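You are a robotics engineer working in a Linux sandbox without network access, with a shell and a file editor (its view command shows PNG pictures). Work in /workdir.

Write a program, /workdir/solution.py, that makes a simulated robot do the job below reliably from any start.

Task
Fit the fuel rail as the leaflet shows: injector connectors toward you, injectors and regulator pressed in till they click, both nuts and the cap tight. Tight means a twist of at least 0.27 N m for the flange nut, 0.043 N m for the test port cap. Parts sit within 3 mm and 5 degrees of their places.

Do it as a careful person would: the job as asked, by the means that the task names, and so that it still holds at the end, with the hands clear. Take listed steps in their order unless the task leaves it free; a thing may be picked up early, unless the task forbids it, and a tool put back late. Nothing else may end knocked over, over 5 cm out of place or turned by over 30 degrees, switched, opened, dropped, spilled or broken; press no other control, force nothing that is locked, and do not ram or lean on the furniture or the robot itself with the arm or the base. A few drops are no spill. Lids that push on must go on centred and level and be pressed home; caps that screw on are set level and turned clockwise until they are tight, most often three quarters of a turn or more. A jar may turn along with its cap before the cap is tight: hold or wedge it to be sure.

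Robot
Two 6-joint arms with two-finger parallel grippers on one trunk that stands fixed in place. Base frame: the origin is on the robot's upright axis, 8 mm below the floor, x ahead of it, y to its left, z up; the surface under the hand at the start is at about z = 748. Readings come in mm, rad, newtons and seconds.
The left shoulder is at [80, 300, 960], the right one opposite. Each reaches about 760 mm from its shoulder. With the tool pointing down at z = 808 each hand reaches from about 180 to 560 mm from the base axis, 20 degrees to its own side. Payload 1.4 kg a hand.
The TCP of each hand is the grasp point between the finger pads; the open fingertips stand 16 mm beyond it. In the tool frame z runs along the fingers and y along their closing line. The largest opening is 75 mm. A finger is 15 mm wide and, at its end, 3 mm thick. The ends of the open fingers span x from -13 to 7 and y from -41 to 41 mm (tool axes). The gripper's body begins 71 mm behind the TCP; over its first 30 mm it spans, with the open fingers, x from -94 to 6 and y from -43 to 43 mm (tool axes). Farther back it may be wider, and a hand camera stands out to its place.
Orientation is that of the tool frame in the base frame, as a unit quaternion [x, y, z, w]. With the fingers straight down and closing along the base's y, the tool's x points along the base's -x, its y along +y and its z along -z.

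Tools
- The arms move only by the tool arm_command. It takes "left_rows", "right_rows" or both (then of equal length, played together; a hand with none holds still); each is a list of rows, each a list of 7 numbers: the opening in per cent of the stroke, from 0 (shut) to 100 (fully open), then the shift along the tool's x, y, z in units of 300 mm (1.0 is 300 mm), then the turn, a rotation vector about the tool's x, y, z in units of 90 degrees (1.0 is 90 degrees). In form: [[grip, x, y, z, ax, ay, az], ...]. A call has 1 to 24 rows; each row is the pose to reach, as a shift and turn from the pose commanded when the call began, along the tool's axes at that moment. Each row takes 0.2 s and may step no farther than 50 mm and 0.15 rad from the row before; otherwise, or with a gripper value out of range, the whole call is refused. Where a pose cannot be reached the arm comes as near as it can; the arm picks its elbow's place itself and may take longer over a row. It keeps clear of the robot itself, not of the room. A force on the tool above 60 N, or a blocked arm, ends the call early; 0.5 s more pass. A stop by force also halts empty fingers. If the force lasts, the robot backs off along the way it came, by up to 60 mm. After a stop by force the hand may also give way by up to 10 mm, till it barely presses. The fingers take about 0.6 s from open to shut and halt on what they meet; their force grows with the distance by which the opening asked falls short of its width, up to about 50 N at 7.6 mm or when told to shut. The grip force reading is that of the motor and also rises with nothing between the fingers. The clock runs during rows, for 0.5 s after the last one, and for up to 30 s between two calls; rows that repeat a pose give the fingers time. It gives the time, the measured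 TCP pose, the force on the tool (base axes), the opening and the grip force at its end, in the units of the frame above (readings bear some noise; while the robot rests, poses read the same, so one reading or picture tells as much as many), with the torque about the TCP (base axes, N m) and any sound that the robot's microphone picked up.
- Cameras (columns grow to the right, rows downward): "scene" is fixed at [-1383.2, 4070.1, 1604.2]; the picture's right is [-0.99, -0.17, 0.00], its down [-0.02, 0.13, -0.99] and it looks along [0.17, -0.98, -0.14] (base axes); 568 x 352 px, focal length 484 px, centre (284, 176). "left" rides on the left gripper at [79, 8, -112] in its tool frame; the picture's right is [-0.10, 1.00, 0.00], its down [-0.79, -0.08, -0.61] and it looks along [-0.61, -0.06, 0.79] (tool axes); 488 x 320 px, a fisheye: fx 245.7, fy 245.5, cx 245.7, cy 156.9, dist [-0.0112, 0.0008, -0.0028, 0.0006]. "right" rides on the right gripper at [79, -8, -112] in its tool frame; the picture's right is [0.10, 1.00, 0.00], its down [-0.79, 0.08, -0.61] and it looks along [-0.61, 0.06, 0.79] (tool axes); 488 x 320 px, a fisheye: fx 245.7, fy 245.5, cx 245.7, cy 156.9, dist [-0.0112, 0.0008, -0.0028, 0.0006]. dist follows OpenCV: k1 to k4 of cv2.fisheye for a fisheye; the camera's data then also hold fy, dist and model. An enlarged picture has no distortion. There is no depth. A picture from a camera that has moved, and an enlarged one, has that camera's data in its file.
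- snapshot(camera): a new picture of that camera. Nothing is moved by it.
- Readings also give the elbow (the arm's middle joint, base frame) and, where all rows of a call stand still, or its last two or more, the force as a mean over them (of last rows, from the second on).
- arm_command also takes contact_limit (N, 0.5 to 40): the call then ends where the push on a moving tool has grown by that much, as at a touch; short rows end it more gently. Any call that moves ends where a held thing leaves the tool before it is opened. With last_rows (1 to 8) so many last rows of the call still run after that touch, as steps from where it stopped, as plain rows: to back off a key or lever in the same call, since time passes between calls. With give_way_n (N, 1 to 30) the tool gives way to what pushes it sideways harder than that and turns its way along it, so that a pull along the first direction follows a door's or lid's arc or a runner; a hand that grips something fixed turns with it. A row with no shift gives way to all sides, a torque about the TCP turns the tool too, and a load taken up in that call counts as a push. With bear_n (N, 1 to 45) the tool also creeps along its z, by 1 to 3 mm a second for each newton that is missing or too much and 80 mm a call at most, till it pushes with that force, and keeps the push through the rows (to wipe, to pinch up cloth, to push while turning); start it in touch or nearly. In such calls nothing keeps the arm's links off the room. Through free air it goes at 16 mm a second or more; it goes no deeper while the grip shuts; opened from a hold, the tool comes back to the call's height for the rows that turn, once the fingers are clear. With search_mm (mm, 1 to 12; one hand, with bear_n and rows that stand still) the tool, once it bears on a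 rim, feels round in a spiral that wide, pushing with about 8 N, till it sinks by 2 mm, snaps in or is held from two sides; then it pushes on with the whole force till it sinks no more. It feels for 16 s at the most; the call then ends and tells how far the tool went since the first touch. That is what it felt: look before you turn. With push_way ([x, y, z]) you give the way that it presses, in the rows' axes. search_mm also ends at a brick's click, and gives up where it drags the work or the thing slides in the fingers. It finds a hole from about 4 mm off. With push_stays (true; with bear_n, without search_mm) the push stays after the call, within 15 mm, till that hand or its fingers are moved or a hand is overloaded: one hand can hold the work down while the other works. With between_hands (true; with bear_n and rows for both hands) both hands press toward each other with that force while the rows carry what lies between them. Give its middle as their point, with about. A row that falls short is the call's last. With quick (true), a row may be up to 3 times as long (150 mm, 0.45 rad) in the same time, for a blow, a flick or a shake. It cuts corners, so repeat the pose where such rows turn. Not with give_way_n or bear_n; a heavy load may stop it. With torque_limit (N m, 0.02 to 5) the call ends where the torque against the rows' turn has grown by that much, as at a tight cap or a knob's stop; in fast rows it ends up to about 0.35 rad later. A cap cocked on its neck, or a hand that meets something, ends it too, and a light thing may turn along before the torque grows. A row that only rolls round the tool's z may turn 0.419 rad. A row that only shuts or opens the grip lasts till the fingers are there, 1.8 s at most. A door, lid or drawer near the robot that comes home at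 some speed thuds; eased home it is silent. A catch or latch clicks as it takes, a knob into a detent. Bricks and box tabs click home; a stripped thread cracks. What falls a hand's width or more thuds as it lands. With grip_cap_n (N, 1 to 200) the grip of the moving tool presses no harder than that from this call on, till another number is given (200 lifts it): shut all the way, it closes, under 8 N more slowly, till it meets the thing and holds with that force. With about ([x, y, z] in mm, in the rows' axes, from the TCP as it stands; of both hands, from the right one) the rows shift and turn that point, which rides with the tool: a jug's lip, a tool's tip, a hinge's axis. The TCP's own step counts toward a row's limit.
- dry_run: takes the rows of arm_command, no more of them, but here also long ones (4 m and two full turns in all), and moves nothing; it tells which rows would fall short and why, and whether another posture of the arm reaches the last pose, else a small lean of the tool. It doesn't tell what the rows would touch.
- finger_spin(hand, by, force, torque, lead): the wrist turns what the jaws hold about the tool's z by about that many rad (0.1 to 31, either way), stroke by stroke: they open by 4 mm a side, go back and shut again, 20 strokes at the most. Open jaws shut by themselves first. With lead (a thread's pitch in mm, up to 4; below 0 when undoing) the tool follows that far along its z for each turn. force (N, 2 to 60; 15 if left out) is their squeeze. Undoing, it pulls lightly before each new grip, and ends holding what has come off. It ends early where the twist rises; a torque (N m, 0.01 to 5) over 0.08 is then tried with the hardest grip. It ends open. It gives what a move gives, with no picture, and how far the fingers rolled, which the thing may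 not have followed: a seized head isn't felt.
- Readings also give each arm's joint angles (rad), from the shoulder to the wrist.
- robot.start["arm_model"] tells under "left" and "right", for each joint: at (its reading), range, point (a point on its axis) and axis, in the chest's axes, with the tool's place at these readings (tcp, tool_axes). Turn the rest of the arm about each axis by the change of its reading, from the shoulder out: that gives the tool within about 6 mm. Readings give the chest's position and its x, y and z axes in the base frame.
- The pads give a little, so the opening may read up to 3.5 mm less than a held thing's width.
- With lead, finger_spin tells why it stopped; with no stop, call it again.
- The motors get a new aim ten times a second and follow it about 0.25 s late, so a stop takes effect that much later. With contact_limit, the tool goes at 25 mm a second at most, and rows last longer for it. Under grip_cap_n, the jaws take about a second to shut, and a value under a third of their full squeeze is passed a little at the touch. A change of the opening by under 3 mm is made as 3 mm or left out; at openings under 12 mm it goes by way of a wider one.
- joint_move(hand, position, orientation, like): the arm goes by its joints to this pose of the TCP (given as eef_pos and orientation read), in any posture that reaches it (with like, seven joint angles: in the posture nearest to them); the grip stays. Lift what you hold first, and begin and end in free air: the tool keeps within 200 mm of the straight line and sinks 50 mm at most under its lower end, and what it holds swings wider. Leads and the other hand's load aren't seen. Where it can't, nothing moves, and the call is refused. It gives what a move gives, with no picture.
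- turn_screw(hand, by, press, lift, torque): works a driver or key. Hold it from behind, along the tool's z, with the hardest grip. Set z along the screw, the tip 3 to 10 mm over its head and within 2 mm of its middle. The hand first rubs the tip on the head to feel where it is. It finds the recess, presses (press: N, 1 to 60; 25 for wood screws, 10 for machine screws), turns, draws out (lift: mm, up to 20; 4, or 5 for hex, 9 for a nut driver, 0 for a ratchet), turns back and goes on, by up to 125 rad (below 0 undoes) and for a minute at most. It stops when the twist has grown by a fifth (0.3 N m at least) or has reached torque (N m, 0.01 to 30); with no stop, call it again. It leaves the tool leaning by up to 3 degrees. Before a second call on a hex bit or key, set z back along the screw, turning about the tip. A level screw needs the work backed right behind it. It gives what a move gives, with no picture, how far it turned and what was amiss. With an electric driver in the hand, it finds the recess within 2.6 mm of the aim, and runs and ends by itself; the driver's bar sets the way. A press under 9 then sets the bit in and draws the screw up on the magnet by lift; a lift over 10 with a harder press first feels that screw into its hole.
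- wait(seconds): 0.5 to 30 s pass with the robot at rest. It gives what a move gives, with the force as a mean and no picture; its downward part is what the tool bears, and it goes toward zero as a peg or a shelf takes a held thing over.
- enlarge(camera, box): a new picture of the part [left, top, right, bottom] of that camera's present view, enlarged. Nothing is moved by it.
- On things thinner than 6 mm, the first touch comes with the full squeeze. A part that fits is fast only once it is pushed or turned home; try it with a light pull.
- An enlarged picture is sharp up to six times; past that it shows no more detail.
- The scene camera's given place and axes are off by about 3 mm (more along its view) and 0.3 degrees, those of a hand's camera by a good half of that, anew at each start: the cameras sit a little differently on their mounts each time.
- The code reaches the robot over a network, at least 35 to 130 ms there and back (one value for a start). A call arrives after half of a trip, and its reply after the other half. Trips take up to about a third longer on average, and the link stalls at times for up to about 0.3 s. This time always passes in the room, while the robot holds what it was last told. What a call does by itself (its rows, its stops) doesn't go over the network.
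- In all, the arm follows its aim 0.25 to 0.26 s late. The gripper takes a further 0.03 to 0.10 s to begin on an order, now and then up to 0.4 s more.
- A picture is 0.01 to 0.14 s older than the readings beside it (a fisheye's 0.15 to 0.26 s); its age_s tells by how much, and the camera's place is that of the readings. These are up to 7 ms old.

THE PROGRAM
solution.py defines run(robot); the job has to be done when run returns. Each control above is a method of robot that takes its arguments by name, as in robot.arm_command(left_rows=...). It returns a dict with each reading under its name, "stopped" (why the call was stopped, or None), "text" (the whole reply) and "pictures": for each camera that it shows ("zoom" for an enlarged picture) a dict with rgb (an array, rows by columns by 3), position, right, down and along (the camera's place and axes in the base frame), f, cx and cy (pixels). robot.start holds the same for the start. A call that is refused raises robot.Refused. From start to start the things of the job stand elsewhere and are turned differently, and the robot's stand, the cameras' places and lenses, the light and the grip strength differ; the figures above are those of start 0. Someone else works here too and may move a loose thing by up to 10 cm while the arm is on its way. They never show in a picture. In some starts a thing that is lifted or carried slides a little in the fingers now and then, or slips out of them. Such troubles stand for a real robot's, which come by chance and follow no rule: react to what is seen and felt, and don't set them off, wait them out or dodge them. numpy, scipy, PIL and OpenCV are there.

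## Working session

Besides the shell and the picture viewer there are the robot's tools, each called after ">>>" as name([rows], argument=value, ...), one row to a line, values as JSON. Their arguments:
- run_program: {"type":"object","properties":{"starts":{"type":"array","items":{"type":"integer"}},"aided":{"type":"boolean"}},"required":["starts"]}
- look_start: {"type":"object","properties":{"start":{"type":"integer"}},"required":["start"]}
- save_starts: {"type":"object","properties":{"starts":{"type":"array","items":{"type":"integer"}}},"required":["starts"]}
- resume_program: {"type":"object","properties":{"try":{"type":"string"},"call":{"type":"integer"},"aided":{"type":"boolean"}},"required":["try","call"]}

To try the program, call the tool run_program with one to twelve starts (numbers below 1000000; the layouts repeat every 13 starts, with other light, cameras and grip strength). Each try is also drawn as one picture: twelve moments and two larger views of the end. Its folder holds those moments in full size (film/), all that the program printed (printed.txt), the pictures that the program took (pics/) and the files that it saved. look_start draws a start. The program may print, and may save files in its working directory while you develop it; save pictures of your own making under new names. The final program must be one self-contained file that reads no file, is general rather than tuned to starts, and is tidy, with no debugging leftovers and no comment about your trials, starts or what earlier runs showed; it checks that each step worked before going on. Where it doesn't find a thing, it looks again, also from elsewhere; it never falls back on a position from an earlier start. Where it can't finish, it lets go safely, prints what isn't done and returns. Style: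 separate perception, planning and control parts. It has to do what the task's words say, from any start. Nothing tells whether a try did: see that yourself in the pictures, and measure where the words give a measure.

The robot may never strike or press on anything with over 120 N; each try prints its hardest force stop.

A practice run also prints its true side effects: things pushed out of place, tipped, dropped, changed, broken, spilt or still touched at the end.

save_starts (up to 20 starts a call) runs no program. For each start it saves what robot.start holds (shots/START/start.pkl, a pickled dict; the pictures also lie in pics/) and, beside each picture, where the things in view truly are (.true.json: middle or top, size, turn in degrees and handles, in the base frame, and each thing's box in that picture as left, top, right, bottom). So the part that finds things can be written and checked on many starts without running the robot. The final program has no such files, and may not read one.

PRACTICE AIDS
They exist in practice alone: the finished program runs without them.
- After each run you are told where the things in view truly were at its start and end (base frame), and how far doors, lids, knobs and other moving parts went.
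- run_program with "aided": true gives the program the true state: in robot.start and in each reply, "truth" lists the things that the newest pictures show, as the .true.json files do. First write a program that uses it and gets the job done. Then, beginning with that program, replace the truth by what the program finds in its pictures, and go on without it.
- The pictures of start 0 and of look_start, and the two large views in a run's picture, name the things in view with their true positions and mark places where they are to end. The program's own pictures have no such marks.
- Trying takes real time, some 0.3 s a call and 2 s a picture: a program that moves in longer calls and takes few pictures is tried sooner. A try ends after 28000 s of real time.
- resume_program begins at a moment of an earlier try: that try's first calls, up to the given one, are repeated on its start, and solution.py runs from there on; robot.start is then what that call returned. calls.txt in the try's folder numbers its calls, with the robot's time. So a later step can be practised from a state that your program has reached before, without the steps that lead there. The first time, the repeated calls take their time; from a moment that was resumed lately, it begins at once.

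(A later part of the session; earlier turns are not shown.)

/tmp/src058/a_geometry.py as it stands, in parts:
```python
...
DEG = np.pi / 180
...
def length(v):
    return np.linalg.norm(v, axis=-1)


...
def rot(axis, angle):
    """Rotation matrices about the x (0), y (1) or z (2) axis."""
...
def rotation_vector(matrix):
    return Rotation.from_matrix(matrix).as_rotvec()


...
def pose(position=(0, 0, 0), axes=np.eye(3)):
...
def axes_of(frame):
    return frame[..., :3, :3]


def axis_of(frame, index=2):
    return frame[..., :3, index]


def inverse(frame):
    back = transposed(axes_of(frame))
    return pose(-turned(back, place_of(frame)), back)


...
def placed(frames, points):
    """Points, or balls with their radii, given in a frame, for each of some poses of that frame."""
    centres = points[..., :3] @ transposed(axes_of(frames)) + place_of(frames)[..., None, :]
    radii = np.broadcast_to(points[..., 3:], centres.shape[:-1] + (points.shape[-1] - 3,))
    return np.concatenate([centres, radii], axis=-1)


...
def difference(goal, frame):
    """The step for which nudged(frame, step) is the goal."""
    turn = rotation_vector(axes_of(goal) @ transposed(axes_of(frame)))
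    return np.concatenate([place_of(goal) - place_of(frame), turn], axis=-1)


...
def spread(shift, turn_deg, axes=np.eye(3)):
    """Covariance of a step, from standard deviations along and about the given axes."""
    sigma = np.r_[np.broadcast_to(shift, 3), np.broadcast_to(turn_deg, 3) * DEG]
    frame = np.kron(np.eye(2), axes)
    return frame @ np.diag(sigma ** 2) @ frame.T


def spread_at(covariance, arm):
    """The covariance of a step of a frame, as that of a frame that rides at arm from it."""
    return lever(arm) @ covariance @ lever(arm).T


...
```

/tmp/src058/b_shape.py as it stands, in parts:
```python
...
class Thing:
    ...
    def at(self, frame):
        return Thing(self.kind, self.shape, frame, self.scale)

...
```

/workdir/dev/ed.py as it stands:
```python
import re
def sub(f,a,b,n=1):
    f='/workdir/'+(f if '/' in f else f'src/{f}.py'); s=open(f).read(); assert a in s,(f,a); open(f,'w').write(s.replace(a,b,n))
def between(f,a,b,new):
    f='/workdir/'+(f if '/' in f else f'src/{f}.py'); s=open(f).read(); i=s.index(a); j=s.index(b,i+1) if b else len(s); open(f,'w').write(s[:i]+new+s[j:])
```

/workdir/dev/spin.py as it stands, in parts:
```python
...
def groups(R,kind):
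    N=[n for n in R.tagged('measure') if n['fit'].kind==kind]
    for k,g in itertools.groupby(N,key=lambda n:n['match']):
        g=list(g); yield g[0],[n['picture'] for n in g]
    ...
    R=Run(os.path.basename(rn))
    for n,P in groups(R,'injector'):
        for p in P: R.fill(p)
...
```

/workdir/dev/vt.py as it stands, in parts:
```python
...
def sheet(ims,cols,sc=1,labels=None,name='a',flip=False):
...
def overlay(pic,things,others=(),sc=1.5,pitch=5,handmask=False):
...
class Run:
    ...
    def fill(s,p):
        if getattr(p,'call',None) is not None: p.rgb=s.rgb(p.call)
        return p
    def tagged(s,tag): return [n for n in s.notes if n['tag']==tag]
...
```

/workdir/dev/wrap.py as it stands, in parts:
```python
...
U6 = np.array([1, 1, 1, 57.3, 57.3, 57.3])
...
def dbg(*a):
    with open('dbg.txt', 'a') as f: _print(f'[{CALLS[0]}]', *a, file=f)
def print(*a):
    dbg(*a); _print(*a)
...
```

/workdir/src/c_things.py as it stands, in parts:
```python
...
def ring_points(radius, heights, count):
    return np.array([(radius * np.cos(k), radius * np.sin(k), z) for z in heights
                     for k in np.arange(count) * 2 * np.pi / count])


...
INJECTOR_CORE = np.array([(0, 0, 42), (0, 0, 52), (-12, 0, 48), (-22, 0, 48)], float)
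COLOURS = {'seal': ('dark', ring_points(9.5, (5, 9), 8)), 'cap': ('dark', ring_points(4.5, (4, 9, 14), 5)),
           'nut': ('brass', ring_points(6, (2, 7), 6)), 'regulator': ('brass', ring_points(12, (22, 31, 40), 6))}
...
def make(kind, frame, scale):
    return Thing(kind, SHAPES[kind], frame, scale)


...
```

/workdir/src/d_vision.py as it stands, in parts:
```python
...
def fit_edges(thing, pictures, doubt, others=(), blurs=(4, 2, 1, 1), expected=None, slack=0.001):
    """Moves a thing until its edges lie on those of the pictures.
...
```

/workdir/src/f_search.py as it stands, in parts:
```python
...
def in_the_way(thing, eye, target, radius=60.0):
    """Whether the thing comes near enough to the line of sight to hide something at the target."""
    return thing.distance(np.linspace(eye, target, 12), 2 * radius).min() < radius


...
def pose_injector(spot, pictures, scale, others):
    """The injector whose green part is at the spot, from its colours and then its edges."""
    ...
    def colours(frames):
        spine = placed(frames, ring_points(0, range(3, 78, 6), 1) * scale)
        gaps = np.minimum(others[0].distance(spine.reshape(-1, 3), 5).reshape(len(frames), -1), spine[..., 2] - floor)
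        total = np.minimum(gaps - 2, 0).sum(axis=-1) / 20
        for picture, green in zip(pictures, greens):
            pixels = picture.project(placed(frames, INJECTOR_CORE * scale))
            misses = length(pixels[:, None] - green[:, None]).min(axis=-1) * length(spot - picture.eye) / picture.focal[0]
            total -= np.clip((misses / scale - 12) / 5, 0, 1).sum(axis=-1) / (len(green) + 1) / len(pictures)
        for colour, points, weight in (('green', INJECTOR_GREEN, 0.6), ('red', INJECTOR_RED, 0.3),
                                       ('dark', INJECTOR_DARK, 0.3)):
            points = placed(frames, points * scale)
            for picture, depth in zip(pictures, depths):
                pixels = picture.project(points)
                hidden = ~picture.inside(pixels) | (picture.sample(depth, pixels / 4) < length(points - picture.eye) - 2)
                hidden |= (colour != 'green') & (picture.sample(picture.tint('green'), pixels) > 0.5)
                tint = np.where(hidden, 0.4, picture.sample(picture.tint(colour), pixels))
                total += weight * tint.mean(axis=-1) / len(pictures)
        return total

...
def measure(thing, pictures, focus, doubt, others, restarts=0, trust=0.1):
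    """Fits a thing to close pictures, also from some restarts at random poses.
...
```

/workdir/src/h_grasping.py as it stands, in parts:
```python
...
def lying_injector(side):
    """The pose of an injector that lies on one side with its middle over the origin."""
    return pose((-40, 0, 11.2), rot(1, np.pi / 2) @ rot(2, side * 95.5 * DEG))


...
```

```bash
cd /workdir; cat >> src/f_search.py <<'E'


def respun(fit, pictures, others):
    """The fit of an injector, turned about its axis if its connector clearly matches better so."""
    thing = fit.thing
    per_mm = np.mean([picture.focal[0] / length(thing.middle - picture.eye) for picture in pictures])
    others = [other for other in others if any(in_the_way(other, picture.eye, thing.middle) for picture in pictures)]
    doubt = spread_at(spread(0.3, (0.4, 0.4, 3), axes_of(thing.frame)), -40 * axis_of(thing.frame))
    blurs = np.maximum(per_mm * np.array([1.4, 1.0, 0.7, 0.45, 0.3, 0.2, 0.15]), 1)
    best, merit = fit, fit.match + 0.02
    for spin in sorted(range(-176, 180, 8), key=abs):
        if abs(spin) < 35 or 0.5 < best.match < 0.68:
            trial = fit_edges(thing.at(thing.frame @ pose(axes=rot(2, spin * DEG))), pictures, doubt, others, blurs)
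            worth = trial.match * min(1, trial.count / (0.85 * fit.count + 1)) - 0.0012 * min(abs(spin), 45)
            if worth > merit:
                best, merit = trial, worth
    return best
E
cat > /tmp/e.py <<'E'
exec(open('/workdir/dev/ed.py').read())
sub('k_handling','''        dbg('   see', 'held\'''','''        if thing.kind == 'injector':
            fit = respun(fit, pictures, others)
        dbg('   see', 'held\'''')
E
python3 /tmp/e.py; cat > /tmp/g.py <<'E'
__name__='x'
exec(open('/workdir/dev/spin.py').read())
for rn in sys.argv[1:]:
    R=Run(os.path.basename(rn)); out=[]
    N=[n for n in R.tagged('inspect') if n['kind']=='injector']
    for n in N:
        P=[R.fill(p) for p in n['pictures']]
        if len(P)<2: continue
        f,m=pose_injector(n['spot'],P,n['thing'].scale,n['others'])
        d=inverse(n['thing'].frame)@f.thing.frame
        roll=np.degrees(np.arcsin(axis_of(f.thing.frame,0)[2]))
        out.append('%d:%.2f>%.2f%s r%.0f'%(P[-1].call,n['merit'],m,'' if length(rotation_vector(axes_of(d)))<8*DEG else '!%.0f'%(length(rotation_vector(axes_of(d)))/DEG),roll))
    print(rn[-3:],' '.join(out),flush=True)
E
(timeout 570 python3 /tmp/g.py runs/062_start12[5-9] > /tmp/s1.log 2>&1 &) ; timeout 570 python3 /tmp/g.py runs/062_start13[0-2] runs/061_start12[12]; cat /tmp/s1.log
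```

```text
130 116:0.86>0.86 r5 120:0.85>0.85 r4 125:0.78>0.82 r-27 130:0.79>0.80 r2 239:0.77>0.79 r-17 263:0.80>0.81 r2 286:0.79>0.81 r2 307:0.70>0.74 r2 325:0.75>0.78 r3 344:0.73>0.76 r3 364:0.74>0.76 r3 384:0.73>0.76 r3 405:0.00>0.19!18 r20 410:0.74>0.77 r3 431:0.72>0.75 r3 451:0.00>0.26!156 r35 456:0.74>0.76 r3 476:0.75>0.77 r3
131 105:0.82>0.84 r4 110:0.80>0.81 r3 116:0.79>0.79 r21 120:0.83>0.85 r1 196:0.82>0.81 r2
132 103:0.81>0.82 r3 107:0.78>0.81 r-30 112:0.81>0.83 r3 116:0.65>0.72 r1 162:0.33>0.35 r75 164:0.00>0.31!169 r46 173:0.20>0.18 r15 177:0.33>0.31!20 r50 179:0.21>0.18!11 r-67 184:0.29>0.31!115 r27 196:0.83>0.85 r2
121 114:0.79>0.80 r3 119:0.76>0.79 r16 124:0.73>0.75 r4 130:0.76>0.79 r3 190:0.75>0.77 r3 213:0.75>0.76 r3 232:0.72>0.74 r3 252:0.73>0.73 r3 271:0.77>0.78 r4 290:0.76>0.75 r2 311:0.74>0.75 r3
122 110:0.87>0.88 r4 118:0.74>0.75 r2 123:0.80>0.81 r1 128:0.86>0.87 r4 174:0.22>0.23!147 r-5 179:0.73>0.74 r2 199:0.70>0.71 r-3 218:0.70>0.72 r2 237:0.74>0.74 r2 260:0.71>0.68!8 r-3 281:0.73>0.74!9 r-4
125 105:0.82>0.83 r3 113:0.81>0.82 r1 120:0.81>0.83 r-21 126:0.78>0.80 r2 170:0.83>0.84 r2 189:0.79>0.80 r2 211:0.71>0.70 r-3
126 112:0.84>0.85 r2 117:0.83>0.81 r6 121:0.82>0.84 r1 127:0.81>0.82 r3
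127 113:0.80>0.81 r-39 118:0.81>0.83 r3 124:0.81>0.84 r3 129:0.72>0.78 r-75
128 114:0.80>0.80 r2 119:0.77>0.79 r3 124:0.80>0.82 r-19 129:0.00>0.49!21 r12 134:0.79>0.81 r1
129 110:0.80>0.83 r3 114:0.85>0.86 r4 119:0.79>0.78!25 r30 124:0.80>0.80 r3
```

```bash
cd /workdir; sed -i 's/side \* 95.5 \* DEG/side * 93 * DEG/' src/h_grasping.py; cat > /tmp/g.py <<'E'
__name__='x'
exec(open('/workdir/dev/spin.py').read())
R=Run('062_start129'); ims=[]
for n in R.tagged('inspect'):
    if n['pictures'][-1].call==119:
        P=[R.fill(p) for p in n['pictures']]
        f,m=pose_injector(n['spot'],P,n['thing'].scale,n['others'])
        g=respun(f,P,n['others']); print(f.match,g.match,difference(g.thing.frame,n['thing'].frame)*U6)
        for t in (n['thing'],f.thing): ims+=[overlay(p,[t],n['others'],.8) for p in P]
sheet(ims,4,1,flip=True)
E
python3 /tmp/g.py
```

```text
0.7661168863780731 0.7661168863780731 [ 0.14  0.29  0.02 22.97 -8.79 -0.26]
```

View /workdir/pics/a.png

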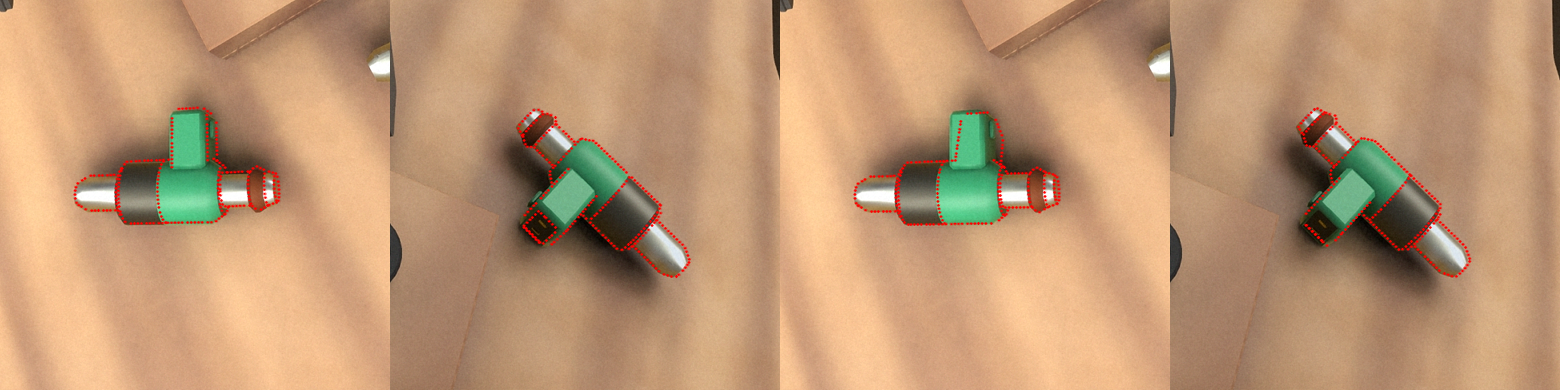

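```bash
cd /workdir; cat > /tmp/e.py <<'E'
exec(open('/workdir/dev/ed.py').read())
sub('f_search',"spine = placed(frames, ring_points(0, range(3, 78, 6), 1) * scale)","spine = placed(frames, INJECTOR_SPINE * scale)")
sub('c_things',"COLOURS = {'seal'","INJECTOR_SPINE = np.vstack([ring_points(0, range(3, 78, 6), 1), (-25, -3, 48), (-25, 3, 48)])\nCOLOURS = {'seal'")
sub('f_search',"pictures, doubt, others, blurs)\n            worth","pictures, doubt, others, blurs, slack=0.15)\n            worth")
E
python3 /tmp/e.py; python3 /tmp/g.py;  cat > /tmp/g.py <<'E'
__name__='x'
exec(open('/workdir/dev/spin.py').read())
for rn in sys.argv[1:]:
    R=Run(os.path.basename(rn)); out=[]; T=0
    for n in R.tagged('inspect'):
        if n['kind']!='injector' or len(n['pictures'])<2 or n['merit']<.5: continue
        P=[R.fill(p) for p in n['pictures']]
        f,m=pose_injector(n['spot'],P,n['thing'].scale,n['others'])
        d=length(rotation_vector(axes_of(inverse(n['thing'].frame)@f.thing.frame)))/DEG
        if d>7 or m<n['merit']-.02: out.append('%d:%.2f>%.2f !%.0f'%(P[-1].call,n['merit'],m,d))
    for n,P in groups(R,'injector'):
        for p in P: R.fill(p)
        f=measure(make('injector',n['fit'].frame,n['thing'].scale),P,n['focus'],n['doubt'],n['others']); t0=time.time()
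        g=respun(f,P,n['others']); T=max(T,time.time()-t0)
        if g is not f: out.append('%d:%.2f>%.2f:%.0f'%(P[-1].call,f.match,g.match,rotation_vector(axes_of(inverse(f.thing.frame)@g.thing.frame))[2]/DEG))
    print(rn[-3:],' '.join(out),'T %.1f'%T,flush=True)
E
(timeout 570 python3 /tmp/g.py runs/062_start12[5-9] runs/062_start133 > /tmp/s1.log 2>&1 &) ; timeout 570 python3 /tmp/g.py runs/062_start13[0-2] runs/061_start12[1-4]; cat /tmp/s1.log
```

```text
0.808976745964877 0.808976745964877 [ 0.39  0.   -0.2  -2.46  0.97 -0.  ]
130  T 0.9
131 116:0.79>0.77 !1 137:0.00>0.55:12 T 2.1
132 142:0.74>0.77:-2 216:0.82>0.84:-1 471:0.75>0.77:2 532:0.72>0.75:2 T 1.8
121 729:0.77>0.81:0 T 1.8
122 260:0.71>0.69 !7 281:0.73>0.74 !9 T 1.6
123 122:0.83>0.81 !2 448:0.77>0.79:-0 T 2.0
124  T 1.9
125 387:0.76>0.79:-8 390:0.77>0.80:-6 424:0.75>0.77:-0 T 0.9
126 420:0.75>0.80:1 461:0.67>0.82:11 469:0.79>0.81:0 T 0.9
127 332:0.76>0.78:2 390:0.77>0.81:-2 398:0.76>0.81:-31 519:0.73>0.76:0 T 0.9
128  T 0.9
129 336:0.71>0.74:0 T 0.9
133 463:0.76>0.78:-0 612:0.62>0.80:15 620:0.63>0.81:12 623:0.62>0.82:15 626:0.63>0.82:14 636:0.60>0.81:12 T 0.9
```

```bash
cd /workdir; sed -i "s/        if thing.kind == 'injector':\n            fit = respun/XX/" src/k_handling.py; cat > /tmp/e.py <<'E'
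exec(open('/workdir/dev/ed.py').read())
sub('k_handling',"if thing.kind == 'injector':\n            fit = respun","if thing.kind == 'injector' and fit.match > 0.45:\n            fit = respun")
E
python3 /tmp/e.py; cat > /tmp/g.py <<'E'
__name__='x'
exec(open('/workdir/dev/spin.py').read())
ims=[]
for rn,c in (('062_start127',398),('062_start125',387)):
  R=Run(rn)
  for n,P in groups(R,'injector'):
    if P[-1].call==c:
        for p in P: R.fill(p)
        f=measure(make('injector',n['fit'].frame,n['thing'].scale),P,n['focus'],n['doubt'],n['others'])
        g=respun(f,P,n['others']); print(f.count,g.count)
        ims+=[overlay(P[0],[t],n['others'],.8) for t in (f.thing,g.thing)]
sheet(ims,4,1,flip=True)
E
python3 /tmp/g.py
```

```text
445 377
428 392
```

View /workdir/pics/a.png

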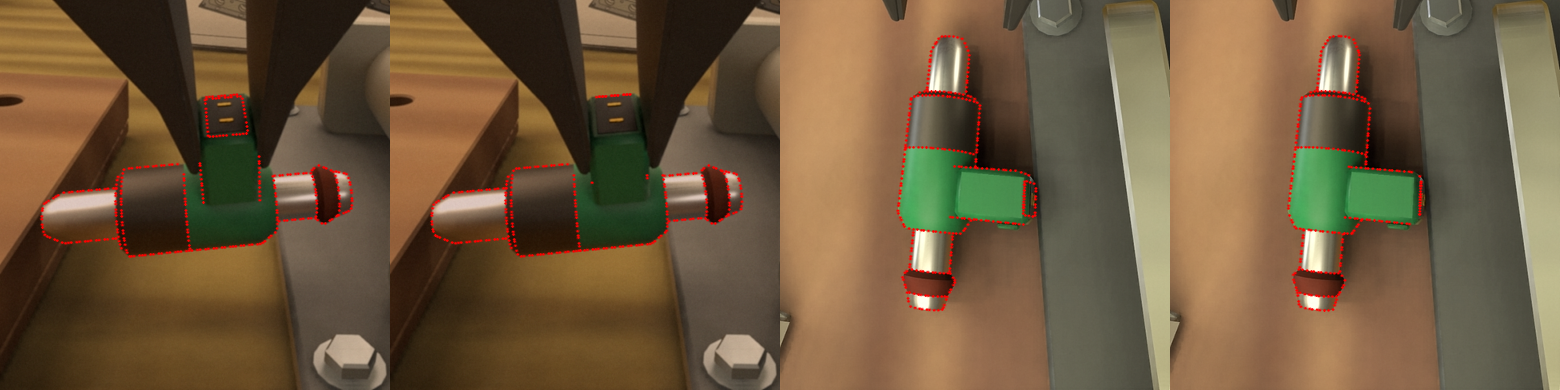

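```bash
cd /workdir && wc -l src/* && tail -40 src/f_search.py && grep -n "respun" -B8 -A8 src/k_handling.py && cat dev/spin.py
```

```text
   232 src/a_geometry.py
   217 src/b_shape.py
   317 src/c_things.py
   283 src/d_vision.py
   129 src/e_calibration.py
   314 src/f_search.py
   250 src/g_planning.py
   509 src/h_grasping.py
   259 src/i_control.py
   247 src/j_survey.py
   616 src/k_handling.py
   264 src/l_job.py
  3637 total
    against it, given that the errors of neighbouring edges go together.
    """
    per_mm = np.mean([picture.focal[0] / length(focus - picture.eye) for picture in pictures])
    others = [other for other in others if any(in_the_way(other, picture.eye, focus, 110) for picture in pictures)]
    span = 2.5 * np.sqrt(np.diag(doubt)[:3].max())
    doubt = spread_at(doubt, thing.place - focus)
    blurs = np.maximum(per_mm * np.array([2.0, 1.4, 1.0, 0.7, 0.45, 0.3, 0.2, 0.15]), 1)
    yaws = np.array((0, 20, -20) if thing.kind == 'nut' and doubt[5, 5] > (10 * DEG) ** 2 else (0,)) * DEG
    steps = np.random.default_rng(0).multivariate_normal(np.zeros(6), doubt, restarts // 2)
    starts = []
    for frame in [*(thing.frame @ pose(axes=rot(2, yaws))), *(nudged(thing.frame, step) for step in (*steps, *-steps))]:
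        slid = [thing.at(frame)]
        for picture in (pictures[0], pictures[-1])[:len(pictures)]:
            slid += slide_onto_edges(slid[len(slid) > 1], picture, span, others, keep=1 if restarts else 3)
        starts += slid[-1:] if restarts else slid
    slack = [0.001 if length(picture.eye - pictures[0].eye) < 5 else 0.15 for picture in pictures]
    fits = [fit_edges(start, pictures, doubt * np.sqrt(trust), others, blurs[0 if restarts else 2:6], thing.frame, slack)
            for start in starts]
    fits = [fit_edges(fit.thing, pictures, doubt * trust, others, blurs[5:], thing.frame, slack) for fit in fits]
    strays = [difference(fit.thing.frame, thing.frame) for fit in fits]
    merits = [fit.match * min(1, fit.count / 40) - 0.008 * stray @ np.linalg.solve(doubt, stray)
              for fit, stray in zip(fits, strays)]
    return fits[int(np.argmax(merits))]


def respun(fit, pictures, others):
    """The fit of an injector, turned about its axis if its connector clearly matches better so."""
    thing = fit.thing
    per_mm = np.mean([picture.focal[0] / length(thing.middle - picture.eye) for picture in pictures])
    others = [other for other in others if any(in_the_way(other, picture.eye, thing.middle) for picture in pictures)]
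    doubt = spread_at(spread(0.3, (0.4, 0.4, 3), axes_of(thing.frame)), -40 * axis_of(thing.frame))
    blurs = np.maximum(per_mm * np.array([1.4, 1.0, 0.7, 0.45, 0.3, 0.2, 0.15]), 1)
    best, merit = fit, fit.match + 0.02
    for spin in sorted(range(-176, 180, 8), key=abs):
        if abs(spin) < 35 or 0.5 < best.match < 0.68:
            trial = fit_edges(thing.at(thing.frame @ pose(axes=rot(2, spin * DEG))), pictures, doubt, others, blurs, slack=0.15)
            worth = trial.match * min(1, trial.count / (0.85 * fit.count + 1)) - 0.0012 * min(abs(spin), 45)
            if worth > merit:
                best, merit = trial, worth
    return best
39-            elif arm.load:
40-                others = self.world.solids(thing, arm.load.part) + [arm.hand, arm.held]
41-        fit = measure(guess, pictures, focus, doubt, others)
42-        if fit.match < 0.66:
43-            wider = measure(guess, pictures, focus, 9 * doubt, others, restarts=20)
44-            dbg('   wider %.2f %.2f' % (fit.match, wider.match))  #dev
45-            fit = wider if wider.match > fit.match + (0.015 if thing.kind == 'driver' else 0.1) else fit
46-        if thing.kind == 'injector' and fit.match > 0.45:
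47:            fit = respun(fit, pictures, others)
48-        dbg('   see', 'held' if guess is not thing else '', thing.kind, 'm %.2f n %d' % (fit.match, fit.count), carry(fit.thing.frame @ inverse(guess.frame), focus) - focus, difference(fit.thing.frame, guess.frame)[3:] / DEG)  #dev
49-        for picture in pictures: note('measure', picture=picture, thing=guess, fit=fit.thing, others=others, focus=focus, doubt=doubt, match=fit.match, held=guess is not thing)  #dev
50-        least = 0.35 if thing.kind == 'seal' and guess is not thing else 0.52
51-        return fit.thing.frame if likeness(fit, pictures, others) > least and fit.count > 20 else None
52-
53-    def register(self, arm, thing, pictures, focus, doubt, most=np.inf):
54-        """Corrects where the arm and its pictures are believed to be, from a known thing in them.
55-
exec(open('/workdir/dev/vt.py').read())
import itertools
def groups(R,kind):
    N=[n for n in R.tagged('measure') if n['fit'].kind==kind]
    for k,g in itertools.groupby(N,key=lambda n:n['match']):
        g=list(g); yield g[0],[n['picture'] for n in g]
def spins(thing,pictures,others):
    per_mm = np.mean([p.focal[0] / length(thing.middle - p.eye) for p in pictures])
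    others = [o for o in others if any(in_the_way(o, p.eye, thing.middle, 110) for p in pictures)]
    blurs = np.maximum(per_mm * np.array([1.4, 1.0, 0.7, 0.45, 0.3, 0.2, 0.15]), 1)
    doubt=spread_at(spread(0.3,(0.4,0.4,3),axes_of(thing.frame)),-40*axis_of(thing.frame))
    out=[]
    for a in (0,-9,9,-18,18,-27,27,-36,36):
        f=fit_edges(thing.at(thing.frame@pose(axes=rot(2,a*DEG))),pictures,doubt,others,blurs)
        out.append((f.match,rotation_vector(axes_of(inverse(thing.frame)@f.thing.frame))[2]/DEG,f.count))
    return np.array(out)
if __name__=='__main__':
  res=[]
  for rn in sys.argv[2:]:
    R=Run(os.path.basename(rn))
    for n,P in groups(R,'injector'):
        for p in P: R.fill(p)
        o=spins(n['fit'],P,n['others']); res.append((os.path.basename(rn),P[-1].call,n['held'],n['match'],o))
        for p in P:
            for k in list(p.__dict__):
                if k not in('call',) and isinstance(p.__dict__[k],np.ndarray) and p.__dict__[k].size>1e4 and k!='rgb': del p.__dict__[k]
    pickle.dump(res,open(sys.argv[1],'wb'))
```

```bash
cd /workdir; cat dev/build.py; cat dev/x6.py; cat dev/sb.sh
```

```text
"""build.py [final] [exp=dev/x.py] [state=RUN:CALL,RUN:CALL...]"""
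import sys,glob,re,base64,zlib,pickle
a=dict((x.split('=')+[1])[:2] for x in sys.argv[1:])
parts=[open(f).read().strip('\n') for f in sorted(glob.glob('/workdir/src/[a-z]_*.py'))]
s='\n\n\n'.join(parts)+'\n'
if 'final' in a:
    s=''.join(l for l in s.splitlines(True) if not l.rstrip().endswith('#dev'))
else:
    if '\ndef run(' not in s: s+='def run(robot): pass\n'
    s+=open('/workdir/dev/wrap.py').read()
    if 'exp' in a: s+=''.join(open(f).read() for f in a['exp'].split(','))
    for st in a.get('state','').split(',') if 'state' in a else []:
        r,c=st.split(':'); f=glob.glob(f'/workdir/runs/{r}*/state_{c}.pkl')[0]; b=open(f,'rb').read()
        s+=f'\nSTATES.append(({c},{base64.b64encode(zlib.compress(b))!r}))\n'
compile(s,'solution.py','exec'); open('/workdir/solution.py','w').write(s); print(len(s.splitlines()),'lines')

def experiment(robot, S):
    def mark(label):
        a = min(S.arms.values(), key=lambda a: bool(a.load)); a.grip(a.asked); checkpoint(S, label)
    if S is None:
        S = Job(robot); S.look_round(); mark('surveyed')
    else: upgrade(S)
    if not S.fitted: S.lay_out(); mark('laid')
    for kind in KINDS:
        if not S.free_seats(kind): continue
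        ok = S.fit_all(kind); mark(kind)
        if not ok: break
    S.wind_up(); print('UNDONE', S.undone())
    if S.fitted:
        a = S.view(S.world.manifold.point(LANDMARKS) + 90 * Z, (340, 420)); a.look(S.world.manifold.point(LANDMARKS) + 60 * Z, 30); S.park(a)
KINDS = list(SEATS)
# sb.sh RUN : setbacks and checkpoints
for d in runs/$1_*; do echo "== ${d##*start}: $(grep -E "SETBACK|CHECKPOINT|CRASH|Error" $d/dbg.txt | sed -E 's/^\[([0-9]+)\] CHECKPOINT [0-9]+ ([a-z]{3}).*/<\2 \1>/; s/^\[([0-9]+)\] SETBACK (the )?/\1:/; s/ is not / !/; s/there is no way to bring the (.*) to its place/noway \1/; s/in the hand as it was taken/inhand/; s/ arm was stopped: / stop /; s/ the / /g' | cut -c1-42 | tr '\n' ';')"; done
```

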